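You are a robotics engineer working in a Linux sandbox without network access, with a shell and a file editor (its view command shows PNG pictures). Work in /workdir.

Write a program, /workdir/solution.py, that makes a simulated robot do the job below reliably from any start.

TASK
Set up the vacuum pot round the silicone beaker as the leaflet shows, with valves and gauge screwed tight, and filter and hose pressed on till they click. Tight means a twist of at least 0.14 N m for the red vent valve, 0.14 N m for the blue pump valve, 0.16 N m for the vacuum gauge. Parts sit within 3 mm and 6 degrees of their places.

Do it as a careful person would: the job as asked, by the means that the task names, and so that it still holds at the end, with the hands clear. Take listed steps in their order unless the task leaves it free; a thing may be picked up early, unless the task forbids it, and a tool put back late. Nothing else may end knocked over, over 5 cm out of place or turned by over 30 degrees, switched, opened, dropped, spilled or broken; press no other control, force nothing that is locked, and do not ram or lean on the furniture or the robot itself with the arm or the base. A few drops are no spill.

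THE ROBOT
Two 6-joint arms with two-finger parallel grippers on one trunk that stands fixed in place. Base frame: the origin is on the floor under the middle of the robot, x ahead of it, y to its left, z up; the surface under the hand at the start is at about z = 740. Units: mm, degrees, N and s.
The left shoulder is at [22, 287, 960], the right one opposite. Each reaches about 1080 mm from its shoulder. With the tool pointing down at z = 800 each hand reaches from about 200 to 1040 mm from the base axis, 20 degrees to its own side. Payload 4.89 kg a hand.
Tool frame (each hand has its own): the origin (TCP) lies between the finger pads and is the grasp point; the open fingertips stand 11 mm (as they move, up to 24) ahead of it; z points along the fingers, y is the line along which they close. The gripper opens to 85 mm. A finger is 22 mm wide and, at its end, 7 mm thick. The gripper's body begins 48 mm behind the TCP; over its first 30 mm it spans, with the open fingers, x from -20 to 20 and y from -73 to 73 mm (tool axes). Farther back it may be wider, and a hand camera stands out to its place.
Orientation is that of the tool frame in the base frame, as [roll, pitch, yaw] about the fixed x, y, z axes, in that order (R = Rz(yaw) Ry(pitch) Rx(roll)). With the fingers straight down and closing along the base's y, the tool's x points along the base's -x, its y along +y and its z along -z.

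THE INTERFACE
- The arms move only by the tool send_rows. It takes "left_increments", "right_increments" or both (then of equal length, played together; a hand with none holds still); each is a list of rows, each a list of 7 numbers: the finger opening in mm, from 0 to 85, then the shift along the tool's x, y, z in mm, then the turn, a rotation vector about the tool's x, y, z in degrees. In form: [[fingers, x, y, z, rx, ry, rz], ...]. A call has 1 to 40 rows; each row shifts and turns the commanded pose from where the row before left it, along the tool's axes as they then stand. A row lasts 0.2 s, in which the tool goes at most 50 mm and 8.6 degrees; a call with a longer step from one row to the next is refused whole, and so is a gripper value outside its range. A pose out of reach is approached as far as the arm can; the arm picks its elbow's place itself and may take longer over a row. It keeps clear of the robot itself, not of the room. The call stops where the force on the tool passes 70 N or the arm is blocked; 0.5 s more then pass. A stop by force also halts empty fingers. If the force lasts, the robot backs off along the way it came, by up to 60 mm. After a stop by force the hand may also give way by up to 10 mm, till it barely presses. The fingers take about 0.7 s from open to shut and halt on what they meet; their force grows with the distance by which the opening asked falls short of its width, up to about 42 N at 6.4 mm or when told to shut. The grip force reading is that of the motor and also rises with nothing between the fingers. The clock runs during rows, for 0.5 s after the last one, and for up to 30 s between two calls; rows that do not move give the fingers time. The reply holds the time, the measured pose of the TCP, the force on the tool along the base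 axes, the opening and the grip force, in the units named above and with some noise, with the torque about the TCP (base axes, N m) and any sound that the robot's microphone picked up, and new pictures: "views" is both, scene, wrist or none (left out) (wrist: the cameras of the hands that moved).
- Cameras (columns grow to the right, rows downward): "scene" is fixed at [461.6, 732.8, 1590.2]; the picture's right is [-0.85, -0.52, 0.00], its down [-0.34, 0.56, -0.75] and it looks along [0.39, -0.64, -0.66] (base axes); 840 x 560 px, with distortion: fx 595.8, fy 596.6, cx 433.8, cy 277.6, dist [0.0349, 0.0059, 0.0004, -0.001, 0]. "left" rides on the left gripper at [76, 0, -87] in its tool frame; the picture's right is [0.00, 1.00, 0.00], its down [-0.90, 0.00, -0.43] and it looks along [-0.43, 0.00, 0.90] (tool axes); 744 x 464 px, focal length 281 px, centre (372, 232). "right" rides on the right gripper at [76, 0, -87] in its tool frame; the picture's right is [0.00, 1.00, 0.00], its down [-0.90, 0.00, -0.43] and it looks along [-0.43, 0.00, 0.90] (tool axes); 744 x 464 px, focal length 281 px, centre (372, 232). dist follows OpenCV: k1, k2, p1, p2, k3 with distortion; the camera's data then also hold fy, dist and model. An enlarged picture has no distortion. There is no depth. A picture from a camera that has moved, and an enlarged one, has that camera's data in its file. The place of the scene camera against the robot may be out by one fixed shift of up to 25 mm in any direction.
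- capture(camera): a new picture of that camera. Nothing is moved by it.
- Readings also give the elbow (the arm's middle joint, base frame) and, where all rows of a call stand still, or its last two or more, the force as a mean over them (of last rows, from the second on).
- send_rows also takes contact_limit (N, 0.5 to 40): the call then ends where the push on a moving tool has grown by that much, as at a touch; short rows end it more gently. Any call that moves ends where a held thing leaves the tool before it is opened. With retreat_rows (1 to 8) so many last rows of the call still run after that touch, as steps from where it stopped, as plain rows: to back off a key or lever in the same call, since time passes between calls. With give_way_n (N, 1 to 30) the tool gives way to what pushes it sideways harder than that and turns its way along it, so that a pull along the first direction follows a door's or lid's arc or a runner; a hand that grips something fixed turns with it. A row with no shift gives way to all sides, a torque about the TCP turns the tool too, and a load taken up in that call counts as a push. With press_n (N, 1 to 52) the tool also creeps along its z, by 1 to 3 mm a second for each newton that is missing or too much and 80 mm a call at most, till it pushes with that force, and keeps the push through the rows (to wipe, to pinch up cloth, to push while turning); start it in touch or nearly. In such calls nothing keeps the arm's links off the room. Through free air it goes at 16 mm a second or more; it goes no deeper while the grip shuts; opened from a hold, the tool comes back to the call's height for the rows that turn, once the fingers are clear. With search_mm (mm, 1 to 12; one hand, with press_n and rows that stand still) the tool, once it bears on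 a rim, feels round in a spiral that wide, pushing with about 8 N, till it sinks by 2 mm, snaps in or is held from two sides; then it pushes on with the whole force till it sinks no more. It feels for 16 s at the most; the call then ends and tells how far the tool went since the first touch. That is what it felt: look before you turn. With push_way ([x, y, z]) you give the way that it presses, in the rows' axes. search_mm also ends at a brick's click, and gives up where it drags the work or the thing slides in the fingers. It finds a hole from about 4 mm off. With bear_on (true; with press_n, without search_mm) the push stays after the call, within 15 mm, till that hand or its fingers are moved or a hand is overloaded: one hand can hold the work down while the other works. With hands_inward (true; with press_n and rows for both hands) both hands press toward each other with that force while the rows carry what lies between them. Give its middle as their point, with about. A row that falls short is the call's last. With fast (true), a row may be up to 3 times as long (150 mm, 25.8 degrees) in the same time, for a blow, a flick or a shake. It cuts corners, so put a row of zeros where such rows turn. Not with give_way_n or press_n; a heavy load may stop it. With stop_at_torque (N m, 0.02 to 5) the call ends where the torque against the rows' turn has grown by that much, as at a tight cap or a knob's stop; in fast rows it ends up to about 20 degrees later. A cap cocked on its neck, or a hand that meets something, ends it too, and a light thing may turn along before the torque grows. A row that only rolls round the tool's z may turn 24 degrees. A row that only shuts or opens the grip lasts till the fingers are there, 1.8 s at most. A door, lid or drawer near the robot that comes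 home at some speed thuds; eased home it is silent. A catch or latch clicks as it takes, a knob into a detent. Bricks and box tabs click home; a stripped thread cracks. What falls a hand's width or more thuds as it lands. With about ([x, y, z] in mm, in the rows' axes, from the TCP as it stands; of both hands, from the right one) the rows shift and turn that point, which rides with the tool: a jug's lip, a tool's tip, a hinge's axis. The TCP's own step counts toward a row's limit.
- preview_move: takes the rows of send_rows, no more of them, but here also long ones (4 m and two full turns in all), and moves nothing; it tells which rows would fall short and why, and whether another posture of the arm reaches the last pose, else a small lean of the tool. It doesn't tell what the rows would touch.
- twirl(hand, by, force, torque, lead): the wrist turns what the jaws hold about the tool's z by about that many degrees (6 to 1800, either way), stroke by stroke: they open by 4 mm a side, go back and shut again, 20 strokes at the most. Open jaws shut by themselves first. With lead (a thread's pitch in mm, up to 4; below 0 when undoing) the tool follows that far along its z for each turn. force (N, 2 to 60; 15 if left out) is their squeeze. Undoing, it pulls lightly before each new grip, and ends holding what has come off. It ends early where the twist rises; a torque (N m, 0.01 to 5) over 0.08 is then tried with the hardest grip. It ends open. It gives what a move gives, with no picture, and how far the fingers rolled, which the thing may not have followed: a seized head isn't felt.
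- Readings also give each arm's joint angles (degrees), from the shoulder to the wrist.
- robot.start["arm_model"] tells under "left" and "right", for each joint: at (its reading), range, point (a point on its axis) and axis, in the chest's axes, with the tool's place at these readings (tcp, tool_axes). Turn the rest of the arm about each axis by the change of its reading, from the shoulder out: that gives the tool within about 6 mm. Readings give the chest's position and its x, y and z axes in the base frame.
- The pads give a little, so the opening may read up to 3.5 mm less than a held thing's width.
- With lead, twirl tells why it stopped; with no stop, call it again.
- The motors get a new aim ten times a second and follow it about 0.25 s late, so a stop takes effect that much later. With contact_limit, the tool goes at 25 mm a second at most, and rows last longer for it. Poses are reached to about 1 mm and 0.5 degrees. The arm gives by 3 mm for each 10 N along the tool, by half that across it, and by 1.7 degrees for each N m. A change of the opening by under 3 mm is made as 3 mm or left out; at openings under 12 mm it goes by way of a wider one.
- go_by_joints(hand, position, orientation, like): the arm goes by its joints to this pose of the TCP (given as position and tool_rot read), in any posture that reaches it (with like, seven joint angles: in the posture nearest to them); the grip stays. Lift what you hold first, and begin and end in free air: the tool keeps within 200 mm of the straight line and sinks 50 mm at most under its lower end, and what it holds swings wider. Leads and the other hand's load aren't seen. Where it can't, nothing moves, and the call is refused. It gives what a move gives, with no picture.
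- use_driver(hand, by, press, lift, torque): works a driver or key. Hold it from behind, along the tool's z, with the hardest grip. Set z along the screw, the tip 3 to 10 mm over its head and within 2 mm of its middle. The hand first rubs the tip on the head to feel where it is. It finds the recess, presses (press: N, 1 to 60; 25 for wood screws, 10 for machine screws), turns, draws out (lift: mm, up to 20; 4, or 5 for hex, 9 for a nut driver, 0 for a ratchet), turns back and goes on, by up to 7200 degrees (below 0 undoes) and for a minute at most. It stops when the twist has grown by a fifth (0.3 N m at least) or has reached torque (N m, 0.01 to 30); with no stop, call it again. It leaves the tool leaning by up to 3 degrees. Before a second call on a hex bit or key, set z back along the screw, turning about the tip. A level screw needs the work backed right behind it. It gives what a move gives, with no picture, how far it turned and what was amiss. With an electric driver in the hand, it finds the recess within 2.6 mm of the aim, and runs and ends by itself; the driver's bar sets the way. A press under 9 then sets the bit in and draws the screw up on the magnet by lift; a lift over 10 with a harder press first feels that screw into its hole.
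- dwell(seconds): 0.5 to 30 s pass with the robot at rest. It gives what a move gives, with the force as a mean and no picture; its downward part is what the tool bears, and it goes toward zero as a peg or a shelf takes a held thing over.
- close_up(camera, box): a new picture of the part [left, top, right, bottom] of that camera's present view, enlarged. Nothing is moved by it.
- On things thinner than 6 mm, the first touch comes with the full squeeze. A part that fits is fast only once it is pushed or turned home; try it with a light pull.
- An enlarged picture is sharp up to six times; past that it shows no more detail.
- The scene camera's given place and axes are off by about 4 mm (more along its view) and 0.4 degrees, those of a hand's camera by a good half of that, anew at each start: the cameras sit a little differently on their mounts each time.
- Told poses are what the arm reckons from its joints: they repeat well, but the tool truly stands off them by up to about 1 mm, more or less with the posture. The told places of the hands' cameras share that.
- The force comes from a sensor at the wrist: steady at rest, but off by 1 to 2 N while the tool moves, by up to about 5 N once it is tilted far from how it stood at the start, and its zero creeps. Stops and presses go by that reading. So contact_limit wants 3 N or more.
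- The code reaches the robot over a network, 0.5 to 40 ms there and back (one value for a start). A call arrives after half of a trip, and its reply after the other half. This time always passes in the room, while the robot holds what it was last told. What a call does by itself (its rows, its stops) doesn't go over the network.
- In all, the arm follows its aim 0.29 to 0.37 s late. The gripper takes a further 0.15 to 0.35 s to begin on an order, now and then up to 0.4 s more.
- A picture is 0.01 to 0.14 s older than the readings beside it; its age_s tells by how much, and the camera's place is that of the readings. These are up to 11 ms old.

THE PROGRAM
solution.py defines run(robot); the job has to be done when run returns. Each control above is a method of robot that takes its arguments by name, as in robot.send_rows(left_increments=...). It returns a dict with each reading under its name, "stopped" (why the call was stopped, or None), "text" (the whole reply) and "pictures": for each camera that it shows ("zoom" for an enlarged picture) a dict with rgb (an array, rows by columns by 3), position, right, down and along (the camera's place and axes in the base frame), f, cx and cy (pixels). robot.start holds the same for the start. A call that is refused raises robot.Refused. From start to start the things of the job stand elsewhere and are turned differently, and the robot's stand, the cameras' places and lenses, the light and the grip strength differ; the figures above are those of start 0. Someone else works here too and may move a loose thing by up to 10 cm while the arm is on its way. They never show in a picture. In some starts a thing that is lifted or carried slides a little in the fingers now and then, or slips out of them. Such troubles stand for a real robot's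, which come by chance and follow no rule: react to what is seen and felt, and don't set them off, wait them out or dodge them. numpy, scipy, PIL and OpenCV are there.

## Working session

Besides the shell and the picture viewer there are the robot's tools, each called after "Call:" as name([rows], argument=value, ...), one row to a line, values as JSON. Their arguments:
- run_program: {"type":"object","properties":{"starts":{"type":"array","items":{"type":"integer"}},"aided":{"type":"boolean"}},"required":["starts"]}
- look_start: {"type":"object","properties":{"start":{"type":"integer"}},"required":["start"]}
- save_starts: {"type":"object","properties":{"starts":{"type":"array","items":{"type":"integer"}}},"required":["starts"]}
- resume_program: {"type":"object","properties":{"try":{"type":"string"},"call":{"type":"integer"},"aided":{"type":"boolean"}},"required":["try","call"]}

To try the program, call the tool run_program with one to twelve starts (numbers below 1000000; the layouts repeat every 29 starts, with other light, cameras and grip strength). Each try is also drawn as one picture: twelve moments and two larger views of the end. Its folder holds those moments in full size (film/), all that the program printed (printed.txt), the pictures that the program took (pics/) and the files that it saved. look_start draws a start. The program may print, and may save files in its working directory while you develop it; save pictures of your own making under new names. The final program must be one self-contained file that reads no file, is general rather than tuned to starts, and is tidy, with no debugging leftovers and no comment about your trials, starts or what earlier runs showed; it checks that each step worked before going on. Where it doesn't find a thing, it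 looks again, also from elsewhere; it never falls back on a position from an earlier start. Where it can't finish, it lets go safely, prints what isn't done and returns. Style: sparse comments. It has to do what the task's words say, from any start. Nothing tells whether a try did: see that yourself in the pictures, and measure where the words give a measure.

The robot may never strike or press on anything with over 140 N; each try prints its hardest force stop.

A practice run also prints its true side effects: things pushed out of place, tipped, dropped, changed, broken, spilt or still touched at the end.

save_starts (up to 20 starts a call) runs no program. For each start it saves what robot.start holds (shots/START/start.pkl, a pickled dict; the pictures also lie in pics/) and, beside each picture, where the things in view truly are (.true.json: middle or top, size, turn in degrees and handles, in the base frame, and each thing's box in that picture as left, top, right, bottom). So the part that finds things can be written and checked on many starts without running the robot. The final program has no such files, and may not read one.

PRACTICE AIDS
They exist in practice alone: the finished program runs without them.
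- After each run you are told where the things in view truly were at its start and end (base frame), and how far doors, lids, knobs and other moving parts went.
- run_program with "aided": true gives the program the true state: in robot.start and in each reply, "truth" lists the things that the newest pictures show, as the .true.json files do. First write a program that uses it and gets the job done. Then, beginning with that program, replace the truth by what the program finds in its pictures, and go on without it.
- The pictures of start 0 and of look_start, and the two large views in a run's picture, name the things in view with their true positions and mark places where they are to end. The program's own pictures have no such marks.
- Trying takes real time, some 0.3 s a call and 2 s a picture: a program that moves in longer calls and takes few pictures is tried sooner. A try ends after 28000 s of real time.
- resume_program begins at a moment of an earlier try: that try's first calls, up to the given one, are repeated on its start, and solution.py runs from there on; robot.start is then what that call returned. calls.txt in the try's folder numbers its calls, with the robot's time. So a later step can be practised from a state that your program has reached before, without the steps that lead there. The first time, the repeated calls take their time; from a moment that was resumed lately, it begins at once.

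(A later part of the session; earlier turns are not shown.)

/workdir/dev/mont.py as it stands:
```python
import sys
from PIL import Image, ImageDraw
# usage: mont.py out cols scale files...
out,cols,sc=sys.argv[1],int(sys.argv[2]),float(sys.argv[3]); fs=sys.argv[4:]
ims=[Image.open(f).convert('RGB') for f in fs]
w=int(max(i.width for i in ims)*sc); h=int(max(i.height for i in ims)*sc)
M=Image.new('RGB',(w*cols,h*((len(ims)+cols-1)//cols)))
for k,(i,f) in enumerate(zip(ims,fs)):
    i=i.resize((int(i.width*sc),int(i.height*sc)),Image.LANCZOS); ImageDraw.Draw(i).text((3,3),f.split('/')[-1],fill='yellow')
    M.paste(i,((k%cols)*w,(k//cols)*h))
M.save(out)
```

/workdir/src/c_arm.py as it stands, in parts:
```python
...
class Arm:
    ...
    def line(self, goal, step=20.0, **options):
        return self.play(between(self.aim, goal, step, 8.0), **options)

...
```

Call:
run_program(starts=[29,30,31,32,33,34,35,36,37,38,39,40], aided=true)

```text
start 29: the program ran to its end; ended at 8 s after 14 calls; force stops 0; side effects: none; picture: runs/020_start29/film.png
truly, at the start (base frame, mm): vacuum pot middle [787.0, 30.0, 929.0], turned -93.0 degrees; silicone beaker middle [634.0, 115.0, 918.0], turned 71.0 degrees; rubber gasket middle [940.0, 270.0, 887.0], turned -90.0 degrees; acrylic lid middle [713.0, 384.0, 899.0], turned -22.0 degrees; red vent valve middle [940.0, -144.0, 891.0], turned 129.0 degrees; blue pump valve middle [616.0, -77.0, 891.0], turned -62.0 degrees; vacuum gauge middle [893.0, -247.0, 897.0], turned 138.0 degrees; air filter middle [719.0, -234.0, 887.0], turned 106.0 degrees; blue hose coupler middle [766.0, -228.0, 886.0], turned 166.0 degrees
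truly, at the end (base frame, mm): vacuum pot middle [787.0, 30.0, 929.0], turned -93.0 degrees; silicone beaker middle [634.0, 115.0, 918.0], turned 71.0 degrees; rubber gasket middle [940.0, 270.0, 887.0], turned -90.0 degrees; acrylic lid middle [713.0, 384.0, 899.0], turned -22.0 degrees; red vent valve middle [940.0, -144.0, 891.0], turned 129.0 degrees; blue pump valve middle [616.0, -77.0, 891.0], turned -62.0 degrees; vacuum gauge middle [893.0, -247.0, 897.0], turned 138.0 degrees; air filter middle [719.0, -234.0, 887.0], turned 106.0 degrees; blue hose coupler middle [766.0, -228.0, 886.0], turned 166.0 degrees; blue vacuum hose middle [910.0, -70.0, 887.0]; gauge block middle [855.0, -170.0, 885.0], turned -90.0 degrees
left  at [ 759.8  439.8 1190.4] err [-0.2 -0.2  0.4] F [-1.4  0.   1.9] Tq [ 0.12 -0.2   0.06] w 85.1 0.1 t 3.2 []
right  at [ 760.6 -289.8 1189.7] err [ 0.6  0.2 -0.3] F [ 0.9 -0.8  1.1] Tq [-0.02  0.09  0.04] w 85.1 0.0 t 6.3 []
right  at [ 740.1  -39.5 1179.8] err [ 0.1  0.5 -0.2] F [ 0.5 -0.2  0.8] Tq [-0.02  0.02  0.03] w 85.1 0.0 t 8.4 []
unseen ['vacuum pot', 'rubber gasket', 'acrylic lid', 'gauge block', 'blue vacuum hose', 'long mould wall']

start 30: the program ran to its end; ended at 9 s after 14 calls; force stops 0; side effects: none; picture: runs/020_start30/film.png
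truly, at the start (base frame, mm): vacuum pot middle [652.0, 29.0, 929.0], turned -94.0 degrees; silicone beaker middle [695.0, -183.0, 918.0], turned 8.0 degrees; rubber gasket middle [880.0, 325.0, 887.0], turned -91.0 degrees; acrylic lid middle [667.0, 313.0, 899.0], turned -97.0 degrees; red vent valve middle [735.0, -248.0, 891.0], turned 177.0 degrees; blue pump valve middle [598.0, -200.0, 891.0], turned 153.0 degrees; vacuum gauge middle [929.0, -165.0, 897.0], turned -57.0 degrees; air filter middle [872.0, -280.0, 887.0], turned -145.0 degrees; blue hose coupler middle [858.0, -42.0, 896.0], turned -10.0 degrees
truly, at the end (base frame, mm): vacuum pot middle [652.0, 29.0, 929.0], turned -94.0 degrees; silicone beaker middle [695.0, -183.0, 918.0], turned 8.0 degrees; rubber gasket middle [880.0, 325.0, 887.0], turned -91.0 degrees; acrylic lid middle [667.0, 313.0, 899.0], turned -97.0 degrees; red vent valve middle [735.0, -248.0, 891.0], turned 177.0 degrees; blue pump valve middle [598.0, -200.0, 891.0], turned 153.0 degrees; air filter middle [872.0, -280.0, 887.0], turned -145.0 degrees; blue hose coupler middle [858.0, -42.0, 896.0], turned -10.0 degrees; gauge block middle [805.0, -170.0, 885.0], turned -90.0 degrees; blue vacuum hose middle [933.0, 73.0, 888.0]; vacuum pump middle [1051.0, -132.0, 944.0], turned -100.0 degrees; vacuum pot leaflet middle [1093.0, 237.0, 1010.0], turned -90.0 degrees
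left  at [ 759.   440.7 1190.7] err [-1.   0.7  0.7] F [ 0.1  0.4 -1.4] Tq [-0.13  0.    0.01] w 85.2 0.2 t 3.2 []
right  at [ 760.1 -289.  1190.7] err [0.1 1.  0.7] F [ 0.6 -0.8  0.3] Tq [0.1  0.08 0.03] w 85.2 0.0 t 6.3 []
right  at [ 739.9  -39.2 1179.8] err [-0.1  0.8 -0.2] F [0.1 0.1 0.2] Tq [ 0.   -0.01  0.  ] w 85.2 0.1 t 8.5 []
unseen ['vacuum pot', 'rubber gasket', 'acrylic lid', 'vacuum pot leaflet', 'gauge block', 'vacuum pump', 'long mould wall', 'blue vacuum hose']

start 31: the program ran to its end; ended at 8 s after 14 calls; force stops 0; side effects: none; picture: runs/020_start31/film.png
truly, at the start (base frame, mm): vacuum pot middle [792.0, 34.0, 929.0], turned -90.0 degrees; silicone beaker middle [638.0, -177.0, 918.0], turned -96.0 degrees; rubber gasket middle [940.0, 270.0, 887.0], turned -90.0 degrees; acrylic lid middle [707.0, 338.0, 899.0], turned -145.0 degrees; red vent valve middle [712.0, -257.0, 891.0], turned -87.0 degrees; blue pump valve middle [978.0, -198.0, 891.0], turned 176.0 degrees; vacuum gauge middle [654.0, 24.0, 897.0], turned -105.0 degrees; air filter middle [633.0, -60.0, 887.0], turned -108.0 degrees; blue hose coupler middle [814.0, -261.0, 887.0], turned -135.0 degrees; gauge block middle [855.0, -170.0, 885.0], turned -90.0 degrees
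truly, at the end (base frame, mm): vacuum pot middle [792.0, 34.0, 929.0], turned -90.0 degrees; silicone beaker middle [638.0, -177.0, 918.0], turned -96.0 degrees; rubber gasket middle [940.0, 270.0, 887.0], turned -90.0 degrees; acrylic lid middle [707.0, 338.0, 899.0], turned -145.0 degrees; red vent valve middle [712.0, -257.0, 891.0], turned -87.0 degrees; vacuum gauge middle [654.0, 24.0, 897.0], turned -105.0 degrees; air filter middle [633.0, -60.0, 887.0], turned -108.0 degrees; blue hose coupler middle [814.0, -261.0, 887.0], turned -135.0 degrees; gauge block middle [855.0, -170.0, 885.0], turned -90.0 degrees; blue vacuum hose middle [992.0, -100.0, 908.0]
left  at [ 759.9  440.4 1190.2] err [-0.1  0.4  0.2] F [-0.1  1.  -0.6] Tq [-0.19 -0.06  0.02] w 85.2 0.0 t 3.1 []
right  at [ 760.  -289.3 1190.2] err [0.  0.7 0.2] F [ 0.7 -0.4 -1.5] Tq [0.13 0.11 0.04] w 85.2 0.1 t 6.2 []
right  at [ 740.2  -39.3 1179.1] err [ 0.2  0.7 -0.9] F [ 0.6 -0.6 -1.9] Tq [0.18 0.09 0.03] w 85.2 0.1 t 8.2 []
unseen ['vacuum pot', 'rubber gasket', 'acrylic lid', 'gauge block', 'blue vacuum hose', 'long mould wall']

start 32: the program ran to its end; ended at 9 s after 14 calls; force stops 0; side effects: none; picture: runs/020_start32/film.png
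truly, at the start (base frame, mm): vacuum pot middle [735.0, 8.0, 929.0], turned -166.0 degrees; silicone beaker middle [652.0, -176.0, 918.0], turned -173.0 degrees; rubber gasket middle [935.0, 290.0, 887.0], turned -87.0 degrees; acrylic lid middle [704.0, 305.0, 899.0], turned 1.0 degrees; red vent valve middle [648.0, -256.0, 891.0], turned 167.0 degrees; blue pump valve middle [1023.0, -74.0, 891.0], turned 129.0 degrees; vacuum gauge middle [751.0, -223.0, 897.0], turned 124.0 degrees; air filter middle [892.0, -251.0, 887.0], turned 157.0 degrees; blue hose coupler middle [922.0, -196.0, 887.0], turned 114.0 degrees; gauge block middle [855.0, -170.0, 885.0], turned -90.0 degrees; long mould wall middle [806.0, -430.0, 777.0], turned 0.0 degrees; bark pattern middle [666.0, -540.0, 749.0], turned -84.0 degrees; notched mould wall middle [806.0, -480.0, 777.0], turned 0.0 degrees
truly, at the end (base frame, mm): vacuum pot middle [735.0, 8.0, 929.0], turned -166.0 degrees; silicone beaker middle [652.0, -176.0, 918.0], turned -173.0 degrees; rubber gasket middle [935.0, 290.0, 887.0], turned -87.0 degrees; acrylic lid middle [704.0, 305.0, 899.0], turned 1.0 degrees; red vent valve middle [648.0, -256.0, 891.0], turned 167.0 degrees; blue pump valve middle [1023.0, -74.0, 891.0], turned 129.0 degrees; vacuum gauge middle [751.0, -223.0, 897.0], turned 124.0 degrees; air filter middle [892.0, -251.0, 887.0], turned 157.0 degrees; blue hose coupler middle [922.0, -196.0, 887.0], turned 114.0 degrees; gauge block middle [855.0, -170.0, 885.0], turned -90.0 degrees; blue vacuum hose middle [1006.0, -97.0, 886.0]
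left  at [ 759.6  439.6 1190.4] err [-0.4 -0.4  0.4] F [2.1 2.  0.6] Tq [-0.24  0.35 -0.13] w 85.1 0.1 t 3.1 []
right  at [ 760.4 -289.8 1190.2] err [0.4 0.2 0.2] F [ 0.6 -0.5  0.4] Tq [0.02 0.05 0.01] w 85.1 0.1 t 6.2 []
right  at [ 740.7  -40.9 1180. ] err [ 0.7 -0.9 -0. ] F [-0.3 -0.9  0.4] Tq [ 0.07 -0.05 -0.03] w 85.1 0.1 t 9.4 []
unseen ['vacuum pot', 'rubber gasket', 'acrylic lid', 'gauge block', 'long mould wall', 'bark pattern', 'notched mould wall', 'blue vacuum hose']

start 33: the program ran to its end; ended at 9 s after 14 calls; force stops 0; side effects: none; picture: runs/020_start33/film.png
truly, at the start (base frame, mm): vacuum pot middle [743.0, 59.0, 929.0], turned -94.0 degrees; silicone beaker middle [584.0, -144.0, 918.0], turned -142.0 degrees; rubber gasket middle [890.0, 320.0, 887.0], turned -90.0 degrees; acrylic lid middle [668.0, 437.0, 899.0], turned 98.0 degrees; red vent valve middle [756.0, -207.0, 891.0], turned 160.0 degrees; blue pump valve middle [604.0, -2.0, 891.0], turned -78.0 degrees; vacuum gauge middle [922.0, -97.0, 897.0], turned 26.0 degrees; air filter middle [673.0, -194.0, 887.0], turned -94.0 degrees; blue hose coupler middle [672.0, -125.0, 887.0], turned 166.0 degrees; gauge block middle [805.0, -120.0, 885.0], turned -90.0 degrees
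truly, at the end (base frame, mm): vacuum pot middle [743.0, 59.0, 929.0], turned -94.0 degrees; silicone beaker middle [584.0, -144.0, 918.0], turned -142.0 degrees; rubber gasket middle [890.0, 320.0, 887.0], turned -90.0 degrees; acrylic lid middle [668.0, 437.0, 899.0], turned 98.0 degrees; red vent valve middle [756.0, -207.0, 891.0], turned 160.0 degrees; blue pump valve middle [604.0, -2.0, 891.0], turned -78.0 degrees; vacuum gauge middle [922.0, -97.0, 897.0], turned 26.0 degrees; air filter middle [673.0, -194.0, 887.0], turned -94.0 degrees; blue hose coupler middle [672.0, -125.0, 887.0], turned 166.0 degrees; blue vacuum hose middle [836.0, -26.0, 901.0]; gauge block middle [805.0, -120.0, 885.0], turned -90.0 degrees; vacuum pot leaflet middle [1089.0, 295.0, 1010.0], turned -90.0 degrees; vacuum pump middle [1076.0, -98.0, 944.0], turned -86.0 degrees
left  at [ 760.   439.9 1189.7] err [-0.  -0.1 -0.3] F [ 0.6 -0.5  0.9] Tq [ 0.09  0.07 -0.02] w 85.1 0.1 t 4.0 []
right  at [ 760.2 -289.8 1190.8] err [0.2 0.2 0.8] F [ 1.   0.5 -1. ] Tq [-0.04  0.15  0.09] w 85.1 0.1 t 7.0 []
right  at [ 740.4  -39.4 1180.1] err [0.4 0.6 0.1] F [ 1.2  0.  -0.7] Tq [0.   0.16 0.08] w 85.1 0.0 t 9.0 []
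unseen ['vacuum pot', 'rubber gasket', 'acrylic lid', 'vacuum pot leaflet', 'gauge block', 'blue vacuum hose', 'long mould wall', 'notched mould wall', 'vacuum pump']

start 34: the program ran to its end; ended at 8 s after 14 calls; force stops 0; side effects: none; picture: runs/020_start34/film.png
truly, at the start (base frame, mm): vacuum pot middle [655.0, 30.0, 929.0], turned -89.0 degrees; silicone beaker middle [809.0, -69.0, 918.0], turned 138.0 degrees; rubber gasket middle [859.0, 377.0, 887.0], turned 102.0 degrees; acrylic lid middle [624.0, 370.0, 899.0], turned 178.0 degrees; red vent valve middle [740.0, 212.0, 891.0], turned 131.0 degrees; blue pump valve middle [609.0, -211.0, 891.0], turned -152.0 degrees; vacuum gauge middle [941.0, -84.0, 897.0], turned 35.0 degrees; air filter middle [939.0, -186.0, 887.0], turned 69.0 degrees; blue hose coupler middle [827.0, 46.0, 887.0], turned 8.0 degrees
truly, at the end (base frame, mm): vacuum pot middle [655.0, 30.0, 929.0], turned -89.0 degrees; silicone beaker middle [809.0, -69.0, 918.0], turned 138.0 degrees; rubber gasket middle [859.0, 377.0, 887.0], turned 102.0 degrees; acrylic lid middle [624.0, 370.0, 899.0], turned 178.0 degrees; red vent valve middle [740.0, 212.0, 891.0], turned 131.0 degrees; blue pump valve middle [609.0, -211.0, 891.0], turned -152.0 degrees; vacuum gauge middle [941.0, -84.0, 897.0], turned 35.0 degrees; air filter middle [939.0, -186.0, 887.0], turned 69.0 degrees; blue hose coupler middle [827.0, 46.0, 887.0], turned 8.0 degrees; gauge block middle [805.0, -170.0, 885.0], turned -90.0 degrees; blue vacuum hose middle [959.0, 1.0, 888.0]; vacuum pot leaflet middle [1095.0, 247.0, 1010.0], turned -90.0 degrees
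left  at [ 759.5  440.3 1190.1] err [-0.5  0.3  0.1] F [-0.4 -0.4  0.8] Tq [ 0.1  -0.07  0.03] w 85.2 0.1 t 3.1 []
right  at [ 759.5 -289.4 1190. ] err [-0.5  0.6 -0. ] F [ 0.1 -0.1 -0.1] Tq [ 0.04 -0.02 -0.01] w 85.2 0.0 t 6.2 []
right  at [ 740.1  -39.2 1180.4] err [0.1 0.8 0.4] F [ 0.5 -0.9 -0.7] Tq [0.18 0.05 0.  ] w 85.2 0.0 t 8.2 []
unseen ['vacuum pot', 'rubber gasket', 'acrylic lid', 'vacuum pot leaflet', 'gauge block', 'vacuum pump', 'long mould wall', 'blue vacuum hose']

start 35: the program ran to its end; ended at 8 s after 14 calls; force stops 0; side effects: none; picture: runs/020_start35/film.png
truly, at the start (base frame, mm): vacuum pot middle [663.0, 104.0, 929.0], turned 179.0 degrees; silicone beaker middle [636.0, -45.0, 918.0], turned 35.0 degrees; rubber gasket middle [870.0, 353.0, 887.0], turned -88.0 degrees; acrylic lid middle [633.0, 329.0, 899.0], turned -26.0 degrees; red vent valve middle [604.0, -195.0, 891.0], turned -148.0 degrees; blue pump valve middle [538.0, -108.0, 891.0], turned -34.0 degrees; vacuum gauge middle [625.0, -127.0, 897.0], turned 7.0 degrees; air filter middle [766.0, -40.0, 887.0], turned 170.0 degrees; blue hose coupler middle [922.0, -41.0, 887.0], turned -12.0 degrees; gauge block middle [805.0, -120.0, 885.0], turned -90.0 degrees
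truly, at the end (base frame, mm): vacuum pot middle [663.0, 104.0, 929.0], turned 179.0 degrees; silicone beaker middle [636.0, -45.0, 918.0], turned 35.0 degrees; rubber gasket middle [870.0, 353.0, 887.0], turned -88.0 degrees; acrylic lid middle [633.0, 329.0, 899.0], turned -26.0 degrees; red vent valve middle [604.0, -195.0, 891.0], turned -148.0 degrees; blue pump valve middle [538.0, -108.0, 891.0], turned -34.0 degrees; vacuum gauge middle [625.0, -127.0, 897.0], turned 7.0 degrees; air filter middle [766.0, -40.0, 887.0], turned 170.0 degrees; blue hose coupler middle [922.0, -41.0, 887.0], turned -12.0 degrees; gauge block middle [805.0, -120.0, 885.0], turned -90.0 degrees; blue vacuum hose middle [908.0, 79.0, 887.0]; vacuum pump middle [1056.0, -59.0, 944.0], turned -98.0 degrees; vacuum pot leaflet middle [1095.0, 310.0, 1010.0], turned -90.0 degrees
left  at [ 759.6  439.6 1190.7] err [-0.4 -0.4  0.7] F [ 0.6 -0.6  0.6] Tq [ 0.13  0.08 -0.04] w 85.1 0.1 t 3.1 []
right  at [ 759.8 -289.6 1190.1] err [-0.2  0.4  0.1] F [ 0.   0.5 -0.6] Tq [ 0.   -0.03 -0.05] w 85.1 0.0 t 6.2 []
right  at [ 740.4  -39.7 1179.6] err [ 0.4  0.3 -0.4] F [ 0.4 -0.1 -0.6] Tq [ 0.05  0.01 -0.02] w 85.1 0.1 t 8.4 []
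unseen ['vacuum pot', 'rubber gasket', 'acrylic lid', 'gauge block', 'vacuum pot leaflet', 'long mould wall', 'notched mould wall', 'blue vacuum hose', 'vacuum pump']

start 36: the program ran to its end; ended at 8 s after 14 calls; force stops 0; side effects: none; picture: runs/020_start36/film.png
truly, at the start (base frame, mm): vacuum pot middle [651.0, 28.0, 929.0], turned 20.0 degrees; silicone beaker middle [713.0, -190.0, 918.0], turned -90.0 degrees; rubber gasket middle [890.0, 270.0, 887.0], turned -90.0 degrees; acrylic lid middle [665.0, 296.0, 899.0], turned -106.0 degrees; red vent valve middle [567.0, -266.0, 891.0], turned 140.0 degrees; blue pump valve middle [627.0, -174.0, 891.0], turned 82.0 degrees; vacuum gauge middle [965.0, -186.0, 897.0], turned 165.0 degrees; air filter middle [833.0, 29.0, 887.0], turned -142.0 degrees; blue hose coupler middle [842.0, -254.0, 887.0], turned -145.0 degrees
truly, at the end (base frame, mm): vacuum pot middle [651.0, 28.0, 929.0], turned 20.0 degrees; silicone beaker middle [713.0, -190.0, 918.0], turned -90.0 degrees; rubber gasket middle [890.0, 270.0, 887.0], turned -90.0 degrees; acrylic lid middle [665.0, 296.0, 899.0], turned -106.0 degrees; red vent valve middle [567.0, -266.0, 891.0], turned 140.0 degrees; blue pump valve middle [627.0, -174.0, 891.0], turned 82.0 degrees; vacuum gauge middle [965.0, -186.0, 897.0], turned 165.0 degrees; air filter middle [833.0, 29.0, 887.0], turned -142.0 degrees; blue hose coupler middle [842.0, -254.0, 887.0], turned -145.0 degrees; gauge block middle [805.0, -170.0, 885.0], turned -90.0 degrees; blue vacuum hose middle [912.0, -70.0, 887.0]; vacuum pot leaflet middle [1101.0, 265.0, 1010.0], turned -90.0 degrees
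left  at [ 759.5  440.4 1190.5] err [-0.5  0.4  0.5] F [-1.9 -0.5 -0.6] Tq [-0.01 -0.24  0.09] w 85.3 0.1 t 3.1 []
right  at [ 760.1 -289.3 1190. ] err [0.1 0.7 0. ] F [-0.3 -0.9  0. ] Tq [ 0.07 -0.06 -0.01] w 85.3 0.0 t 6.3 []
right  at [ 740.1  -39.2 1179.9] err [ 0.1  0.8 -0.1] F [ 0.  -1.   0.5] Tq [ 0.09 -0.03  0.02] w 85.3 0.0 t 8.3 []
unseen ['vacuum pot', 'rubber gasket', 'acrylic lid', 'vacuum pot leaflet', 'gauge block', 'blue vacuum hose', 'long mould wall', 'vacuum pump']

start 37: the program ran to its end; ended at 8 s after 14 calls; force stops 0; side effects: none; picture: runs/020_start37/film.png
truly, at the start (base frame, mm): vacuum pot middle [812.0, 23.0, 929.0], turned -89.0 degrees; silicone beaker middle [611.0, -84.0, 918.0], turned -145.0 degrees; rubber gasket middle [927.0, 279.0, 887.0], turned -89.0 degrees; acrylic lid middle [707.0, 328.0, 899.0], turned -101.0 degrees; red vent valve middle [666.0, 157.0, 891.0], turned -99.0 degrees; blue pump valve middle [977.0, -171.0, 891.0], turned -138.0 degrees; vacuum gauge middle [670.0, 11.0, 897.0], turned 84.0 degrees; air filter middle [764.0, -223.0, 887.0], turned -88.0 degrees; blue hose coupler middle [780.0, -148.0, 887.0], turned -152.0 degrees; gauge block middle [855.0, -170.0, 885.0], turned -90.0 degrees
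truly, at the end (base frame, mm): vacuum pot middle [812.0, 23.0, 929.0], turned -89.0 degrees; silicone beaker middle [611.0, -84.0, 918.0], turned -145.0 degrees; rubber gasket middle [927.0, 279.0, 887.0], turned -89.0 degrees; acrylic lid middle [707.0, 328.0, 899.0], turned -101.0 degrees; red vent valve middle [666.0, 157.0, 891.0], turned -99.0 degrees; blue pump valve middle [977.0, -171.0, 891.0], turned -138.0 degrees; vacuum gauge middle [670.0, 11.0, 897.0], turned 84.0 degrees; air filter middle [764.0, -223.0, 887.0], turned -88.0 degrees; blue hose coupler middle [780.0, -148.0, 887.0], turned -152.0 degrees; gauge block middle [855.0, -170.0, 885.0], turned -90.0 degrees; blue vacuum hose middle [965.0, -14.0, 890.0]
left  at [ 759.3  439.8 1190.6] err [-0.7 -0.2  0.6] F [ 1.7  0.9 -0.1] Tq [-0.09  0.17 -0.1 ] w 85.1 0.1 t 3.2 []
right  at [ 759.7 -289.4 1190.1] err [-0.3  0.6  0.1] F [-0.2  0.7 -0.3] Tq [-0.11  0.   -0.01] w 85.1 0.1 t 6.4 []
right  at [ 740.1  -39.4 1179.8] err [ 0.1  0.6 -0.2] F [-0.6  0.8 -0.7] Tq [-0.08 -0.06 -0.01] w 85.1 0.1 t 8.4 []
unseen ['vacuum pot', 'rubber gasket', 'acrylic lid', 'gauge block', 'long mould wall', 'blue vacuum hose']

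start 38: the program ran to its end; ended at 9 s after 14 calls; force stops 0; side effects: none; picture: runs/020_start38/film.png
truly, at the start (base frame, mm): vacuum pot middle [775.0, 30.0, 929.0], turned -90.0 degrees; silicone beaker middle [641.0, -236.0, 918.0], turned 56.0 degrees; rubber gasket middle [935.0, 277.0, 887.0], turned -87.0 degrees; acrylic lid middle [688.0, 327.0, 899.0], turned 116.0 degrees; red vent valve middle [786.0, -186.0, 891.0], turned -151.0 degrees; blue pump valve middle [654.0, -43.0, 891.0], turned -99.0 degrees; vacuum gauge middle [716.0, -134.0, 897.0], turned -67.0 degrees; air filter middle [775.0, -117.0, 887.0], turned 101.0 degrees; blue hose coupler middle [753.0, -252.0, 887.0], turned 61.0 degrees
truly, at the end (base frame, mm): vacuum pot middle [775.0, 30.0, 929.0], turned -90.0 degrees; silicone beaker middle [641.0, -236.0, 918.0], turned 56.0 degrees; rubber gasket middle [935.0, 277.0, 887.0], turned -87.0 degrees; acrylic lid middle [688.0, 327.0, 899.0], turned 116.0 degrees; red vent valve middle [786.0, -186.0, 891.0], turned -151.0 degrees; blue pump valve middle [654.0, -43.0, 891.0], turned -99.0 degrees; vacuum gauge middle [716.0, -134.0, 897.0], turned -67.0 degrees; air filter middle [775.0, -117.0, 887.0], turned 101.0 degrees; blue hose coupler middle [753.0, -252.0, 887.0], turned 61.0 degrees; gauge block middle [855.0, -170.0, 885.0], turned -90.0 degrees; blue vacuum hose middle [948.0, -177.0, 885.0]
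left  at [ 759.9  439.3 1190.3] err [-0.1 -0.7  0.3] F [-0.5  0.   0.5] Tq [ 0.02 -0.11  0.07] w 85.1 0.1 t 3.2 []
right  at [ 760.5 -289.7 1190.3] err [0.5 0.3 0.3] F [-0.1 -0.4 -0.2] Tq [0.07 0.   0.  ] w 85.1 0.0 t 6.5 []
right  at [ 740.2  -39.3 1180. ] err [0.2 0.7 0. ] F [ 0.6 -1.2 -0.2] Tq [0.17 0.06 0.03] w 85.1 0.0 t 8.7 []
unseen ['vacuum pot', 'rubber gasket', 'acrylic lid', 'gauge block', 'blue vacuum hose', 'long mould wall']

start 39: the program ran to its end; ended at 9 s after 14 calls; force stops 0; side effects: none; picture: runs/020_start39/film.png
truly, at the start (base frame, mm): vacuum pot middle [687.0, 171.0, 929.0], turned 71.0 degrees; silicone beaker middle [999.0, -142.0, 918.0], turned 154.0 degrees; rubber gasket middle [930.0, 324.0, 887.0], turned -86.0 degrees; acrylic lid middle [704.0, 437.0, 899.0], turned 86.0 degrees; red vent valve middle [688.0, -221.0, 891.0], turned -48.0 degrees; blue pump valve middle [861.0, 32.0, 892.0], turned -130.0 degrees; vacuum gauge middle [711.0, -55.0, 897.0], turned 149.0 degrees; air filter middle [634.0, -42.0, 887.0], turned -172.0 degrees; blue hose coupler middle [877.0, -203.0, 887.0], turned -46.0 degrees
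truly, at the end (base frame, mm): vacuum pot middle [687.0, 171.0, 929.0], turned 71.0 degrees; silicone beaker middle [999.0, -142.0, 918.0], turned 154.0 degrees; rubber gasket middle [930.0, 324.0, 887.0], turned -86.0 degrees; acrylic lid middle [704.0, 437.0, 899.0], turned 86.0 degrees; red vent valve middle [688.0, -221.0, 891.0], turned -48.0 degrees; blue pump valve middle [861.0, 32.0, 892.0], turned -130.0 degrees; vacuum gauge middle [711.0, -55.0, 897.0], turned 149.0 degrees; air filter middle [634.0, -42.0, 887.0], turned -172.0 degrees; blue hose coupler middle [877.0, -203.0, 887.0], turned -46.0 degrees; gauge block middle [855.0, -120.0, 885.0], turned -90.0 degrees; blue vacuum hose middle [944.0, -19.0, 895.0]
left  at [ 759.8  440.  1189.7] err [-0.2  0.  -0.3] F [ 0.9 -0.5 -0.4] Tq [ 0.05  0.1  -0.05] w 85.2 0.1 t 3.2 []
right  at [ 759.3 -290.2 1190. ] err [-0.7 -0.2  0. ] F [-0.1  1.1  0.3] Tq [-0.17 -0.02  0.  ] w 85.2 0.1 t 6.3 []
right  at [ 740.   -39.9 1179.7] err [ 0.   0.1 -0.3] F [0.6 0.6 0.6] Tq [-0.09  0.05  0.06] w 85.2 0.0 t 8.5 []
unseen ['vacuum pot', 'rubber gasket', 'acrylic lid', 'gauge block', 'long mould wall', 'notched mould wall', 'blue vacuum hose']

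start 40: the program ran to its end; ended at 8 s after 14 calls; force stops 0; side effects: none; picture: runs/020_start40/film.png
truly, at the start (base frame, mm): vacuum pot middle [670.0, 39.0, 929.0], turned 95.0 degrees; silicone beaker middle [666.0, -156.0, 918.0], turned 73.0 degrees; rubber gasket middle [890.0, 270.0, 887.0], turned -90.0 degrees; acrylic lid middle [642.0, 311.0, 899.0], turned 130.0 degrees; red vent valve middle [816.0, -258.0, 891.0], turned -173.0 degrees; blue pump valve middle [586.0, -250.0, 891.0], turned -177.0 degrees; vacuum gauge middle [933.0, -109.0, 897.0], turned -98.0 degrees; air filter middle [909.0, 11.0, 887.0], turned 92.0 degrees; blue hose coupler middle [890.0, -242.0, 887.0], turned 130.0 degrees; gauge block middle [805.0, -170.0, 885.0], turned -90.0 degrees
truly, at the end (base frame, mm): vacuum pot middle [670.0, 39.0, 929.0], turned 95.0 degrees; silicone beaker middle [666.0, -156.0, 918.0], turned 73.0 degrees; rubber gasket middle [890.0, 270.0, 887.0], turned -90.0 degrees; acrylic lid middle [642.0, 311.0, 899.0], turned 130.0 degrees; red vent valve middle [816.0, -258.0, 891.0], turned -173.0 degrees; blue pump valve middle [586.0, -250.0, 891.0], turned -177.0 degrees; vacuum gauge middle [933.0, -109.0, 897.0], turned -98.0 degrees; air filter middle [909.0, 11.0, 887.0], turned 92.0 degrees; blue hose coupler middle [890.0, -242.0, 887.0], turned 130.0 degrees; gauge block middle [805.0, -170.0, 885.0], turned -90.0 degrees; blue vacuum hose middle [984.0, -90.0, 887.0]; vacuum pot leaflet middle [1089.0, 245.0, 1010.0], turned -90.0 degrees
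left  at [ 759.6  439.9 1190.2] err [-0.4 -0.1  0.2] F [-1.6 -0.3  0.6] Tq [ 0.06 -0.2   0.07] w 85.1 0.0 t 3.1 []
right  at [ 760.3 -290.  1190. ] err [0.3 0.  0. ] F [1.5 0.4 0.5] Tq [-0.09  0.24  0.06] w 85.1 0.1 t 6.3 []
right  at [ 740.6  -40.5 1180.2] err [ 0.6 -0.5  0.2] F [ 1.8 -0.1  0.7] Tq [-0.05  0.27  0.09] w 85.1 0.0 t 8.5 []
unseen ['vacuum pot', 'rubber gasket', 'acrylic lid', 'vacuum pot leaflet', 'gauge block', 'blue vacuum hose', 'long mould wall', 'vacuum pump']
```

```bash
cd /workdir; ls runs/020_start29 runs/020_start29/pics
```

```text
runs/020_start29:
calls.txt
film
film.png
meta.pkl
pics
printed.txt
solution.py

runs/020_start29/pics:
000_left.json
000_left.png
000_right.json
000_right.png
000_scene.json
000_scene.png
002_left.json
002_left.png
003_zoom.json
003_zoom.png
006_right.json
006_right.png
007_zoom.json
007_zoom.png
008_zoom.json
008_zoom.png
009_zoom.json
009_zoom.png
010_zoom.json
010_zoom.png
011_zoom.json
011_zoom.png
012_zoom.json
012_zoom.png
014_right.json
014_right.png
015_zoom.json
015_zoom.png
```

```bash
cd /workdir; python3 dev/mont.py v/a.png 3 0.8 $(for s in 30 33 35 39; do ls runs/020_start$s/pics/0[0-9][1-9]_{left,right}.png runs/020_start$s/pics/010_right.png 2>/dev/null| sort; done)
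```

```text
(no output)
```

View /workdir/v/a.png

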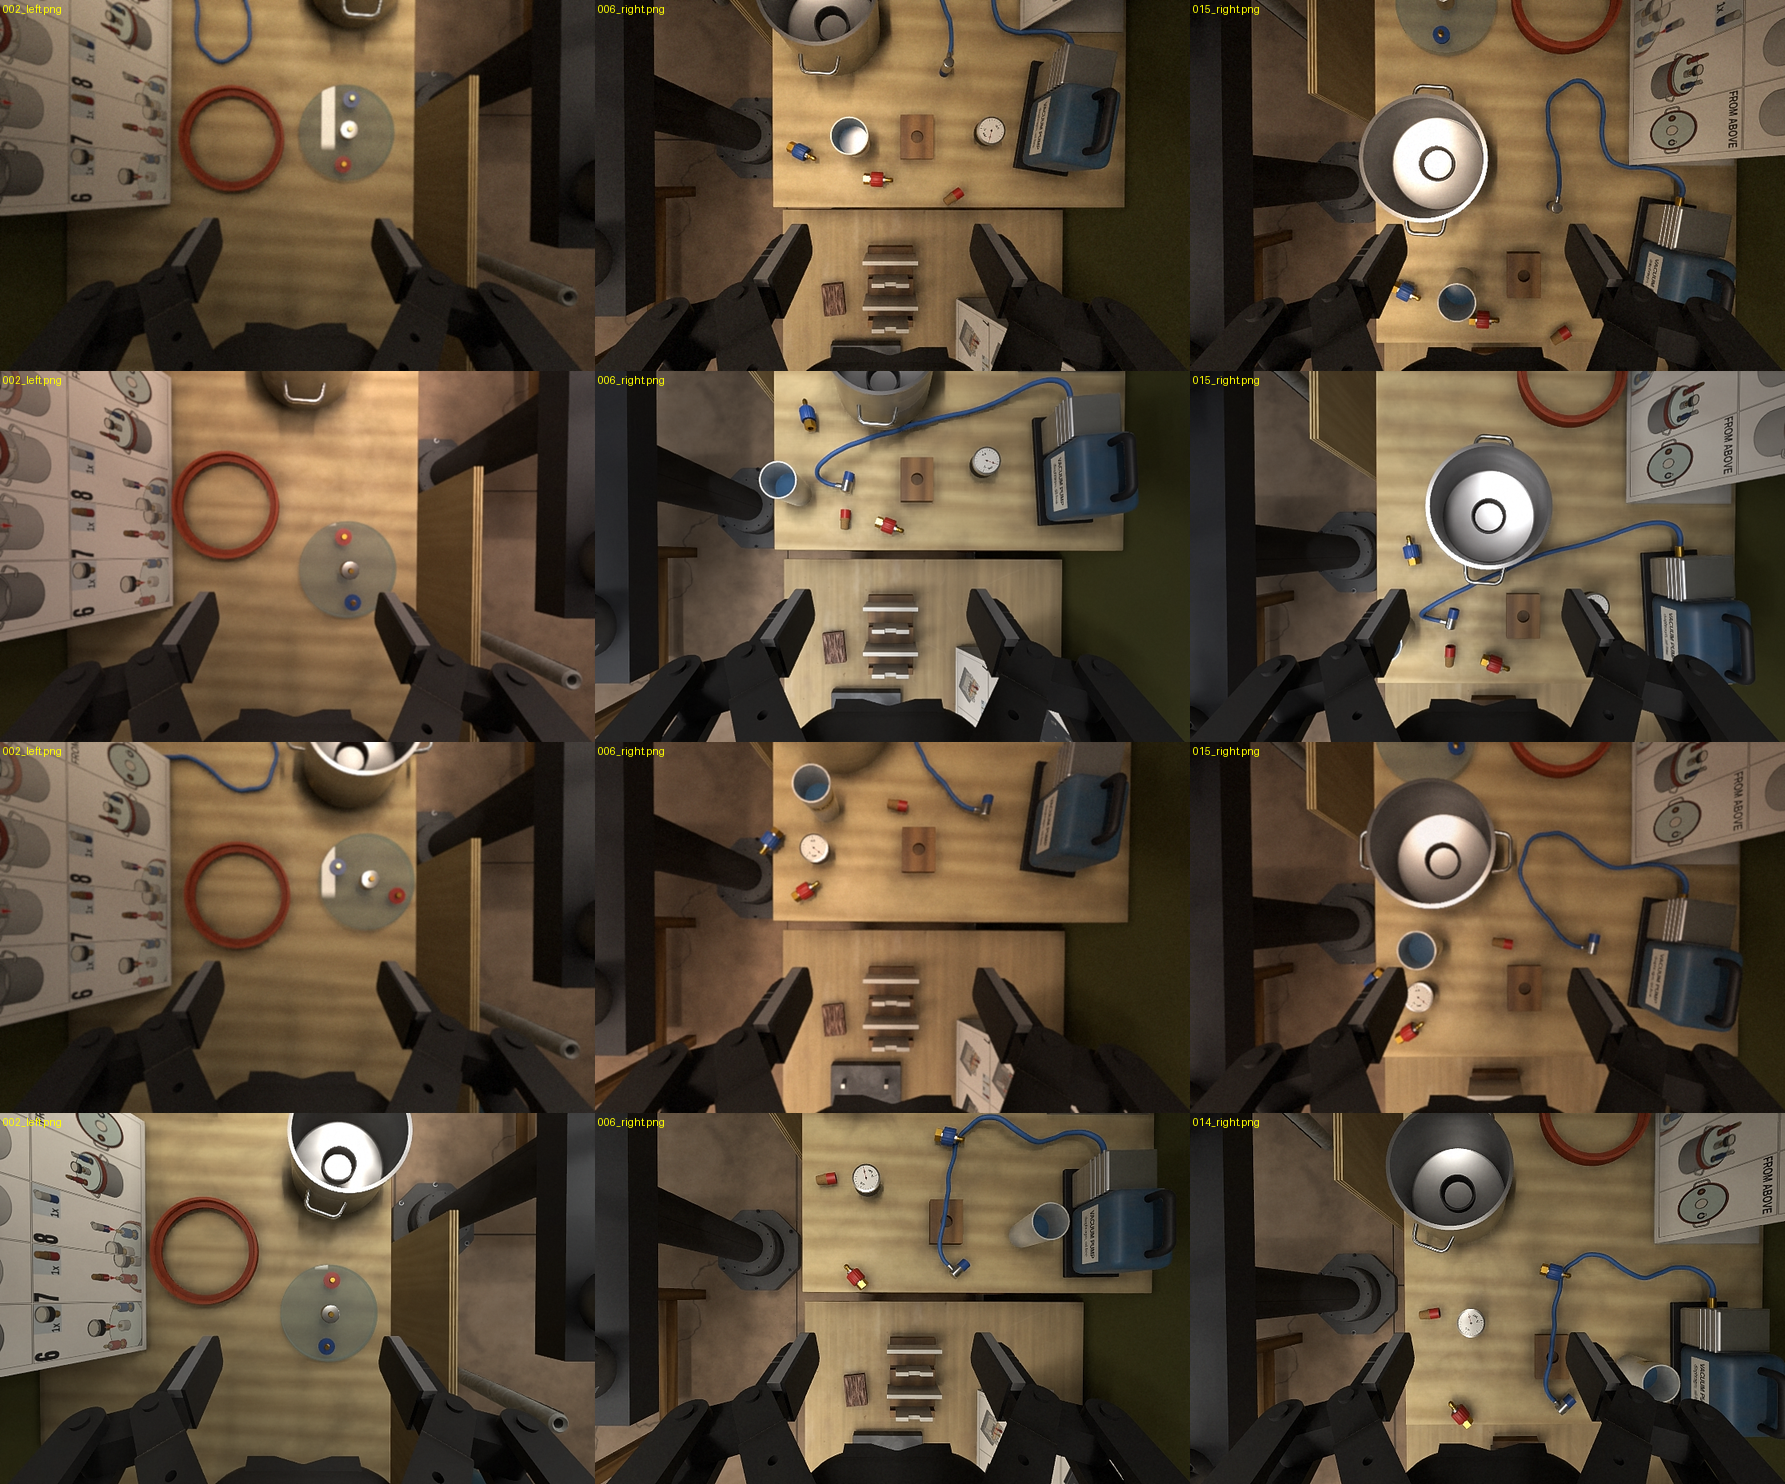

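```bash
cd /workdir; cat > dev/data.py <<'E'
import pickle,glob,sys,json,numpy as np,cv2
def load(f):
    c={k:(np.array(v) if isinstance(v,list) else v) for k,v in json.load(open(f.replace('.png','.json'))).items()}
    c['rgb']=cv2.imread(f)[:,:,::-1].copy(); return c
def shots(d):
    meta=pickle.load(open(d+'/meta.pkl','rb')); fs=[f for f in sorted(glob.glob(d+'/pics/*.png'),key=lambda f:int(f.split('/')[-1].split('_')[0])) if '/000_' not in f]
    for m,f in zip(meta,fs): m['file']=f
    return meta[:len(fs)]
def sheet(ims,cols,out='v/a.png'):
    h=max(i.shape[0] for i in ims); w=max(i.shape[1] for i in ims)
    M=np.zeros((h*((len(ims)+cols-1)//cols),w*cols,3),'u1')
    for k,i in enumerate(ims):
        if i.ndim==2: i=np.dstack([i]*3)
        M[k//cols*h:k//cols*h+i.shape[0],k%cols*w:k%cols*w+i.shape[1]]=i
    cv2.imwrite(out,M[:,:,::-1])
E
python3 - <<'E'
import sys; sys.path.insert(0,'dev')
from data import *
ims=[]
for s in (29,30,31,32,34,35,36,39):
    M={m['label']:m for m in shots(f'runs/020_start{s}')}
    for n in ('silicone beaker','vacuum gauge','red vent valve','blue pump valve','air filter','blue hose coupler'):
        im=load(M[n]['file'])['rgb'] if n in M else np.zeros((464,744,3),'u1')
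        ims.append(cv2.resize(im[:,100:644],None,fx=.5,fy=.45,interpolation=cv2.INTER_AREA))
sheet(ims,6)
E
```

```text
(no output)
```

View /workdir/v/a.png

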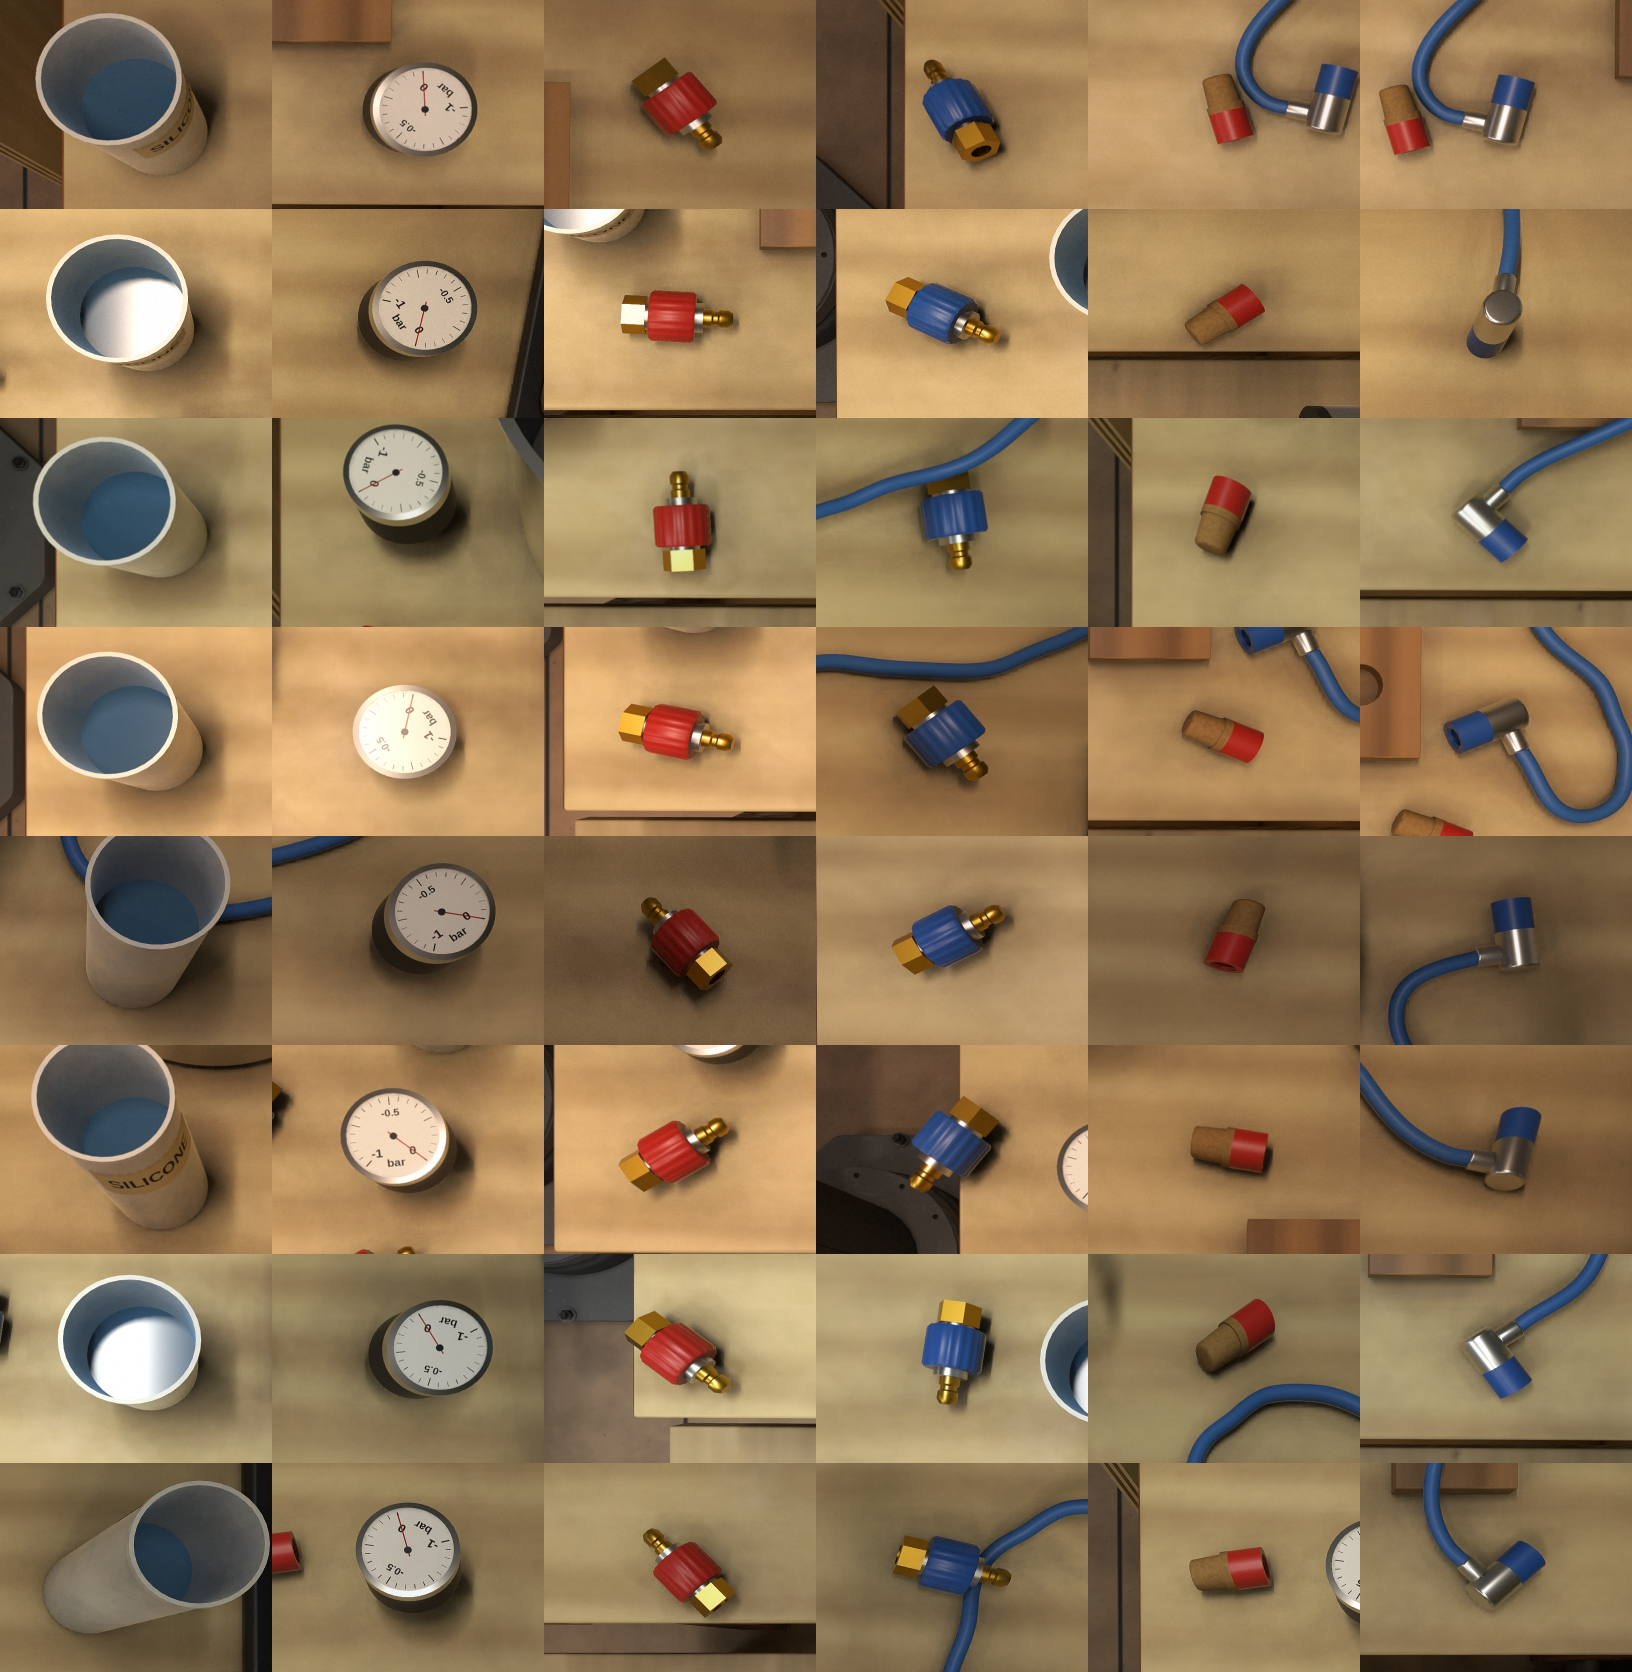

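```bash
cd /workdir; python3 - <<'E'
import sys; sys.path.insert(0,'dev')
from data import *
def uv(im):
    l=np.log(cv2.GaussianBlur(im.astype('f4'),(0,0),1)+4); return l[...,0]-l[...,1],l[...,2]-l[...,1]
names=('silicone beaker','vacuum gauge','red vent valve','blue pump valve','air filter','blue hose coupler','R1','L1')
H={n:np.zeros((400,400)) for n in names}; C={n:np.zeros((400,400,3)) for n in names}
for s in range(29,41):
    M={m['label']:m for m in shots(f'runs/020_start{s}')}
    ref={}
    for k in ('R1','L1'):
        u,v=uv(load(M[k]['file'])['rgb']); ref[M[k]['arm']]=np.median(u[20:240,260:500]),np.median(v[20:240,260:500])
    print(s,np.round(list(ref.values()),2).ravel())
    for n in names:
        if n not in M: continue
        im=load(M[n]['file'])['rgb']; im=im[60:400,200:540] if n[1]!='1' else im[:260]
        u,v=uv(im); r=ref[M[n]['arm']]
        i=np.clip(((u-r[0])+1.5)*400/3.6,0,399).astype(int); j=np.clip((2.0-(v-r[1]))*400/4,0,399).astype(int)
        np.add.at(H[n],(j,i),1); np.add.at(C[n],(j,i),im)
ims=[]
for n in names:
    a=np.clip(np.log1p(H[n])/5,0,1)[...,None]; c=C[n]/np.maximum(H[n],1)[...,None]; im=(c*a+255*(1-a)).astype('u1').copy()
    for t in np.arange(-1.5,2.1,.5):
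        x=int((t+1.5)*400/3.6); y=int((2-t)*100); cv2.line(im,(x,0),(x,400),(200,200,200),1); cv2.line(im,(0,y),(400,y),(200,200,200),1); cv2.putText(im,str(t),(x,396),0,.35,(0,0,0)); cv2.putText(im,str(t),(0,y),0,.35,(0,0,0))
    cv2.putText(im,n,(200,20),0,.5,(0,0,0)); ims.append(im)
sheet(ims,4)
E
```

```text
29 [ 0.23 -0.39  0.18 -0.35]
30 [ 0.22 -0.42  0.22 -0.41]
31 [ 0.14 -0.36  0.2  -0.37]
32 [ 0.25 -0.42  0.3  -0.44]
33 [ 0.13 -0.29  0.25 -0.35]
34 [ 0.22 -0.36  0.24 -0.37]
35 [ 0.26 -0.42  0.23 -0.39]
36 [ 0.12 -0.32  0.17 -0.35]
37 [ 0.18 -0.37  0.21 -0.41]
38 [ 0.17 -0.38  0.19 -0.37]
39 [ 0.15 -0.34  0.14 -0.32]
40 [ 0.16 -0.31  0.17 -0.33]
```

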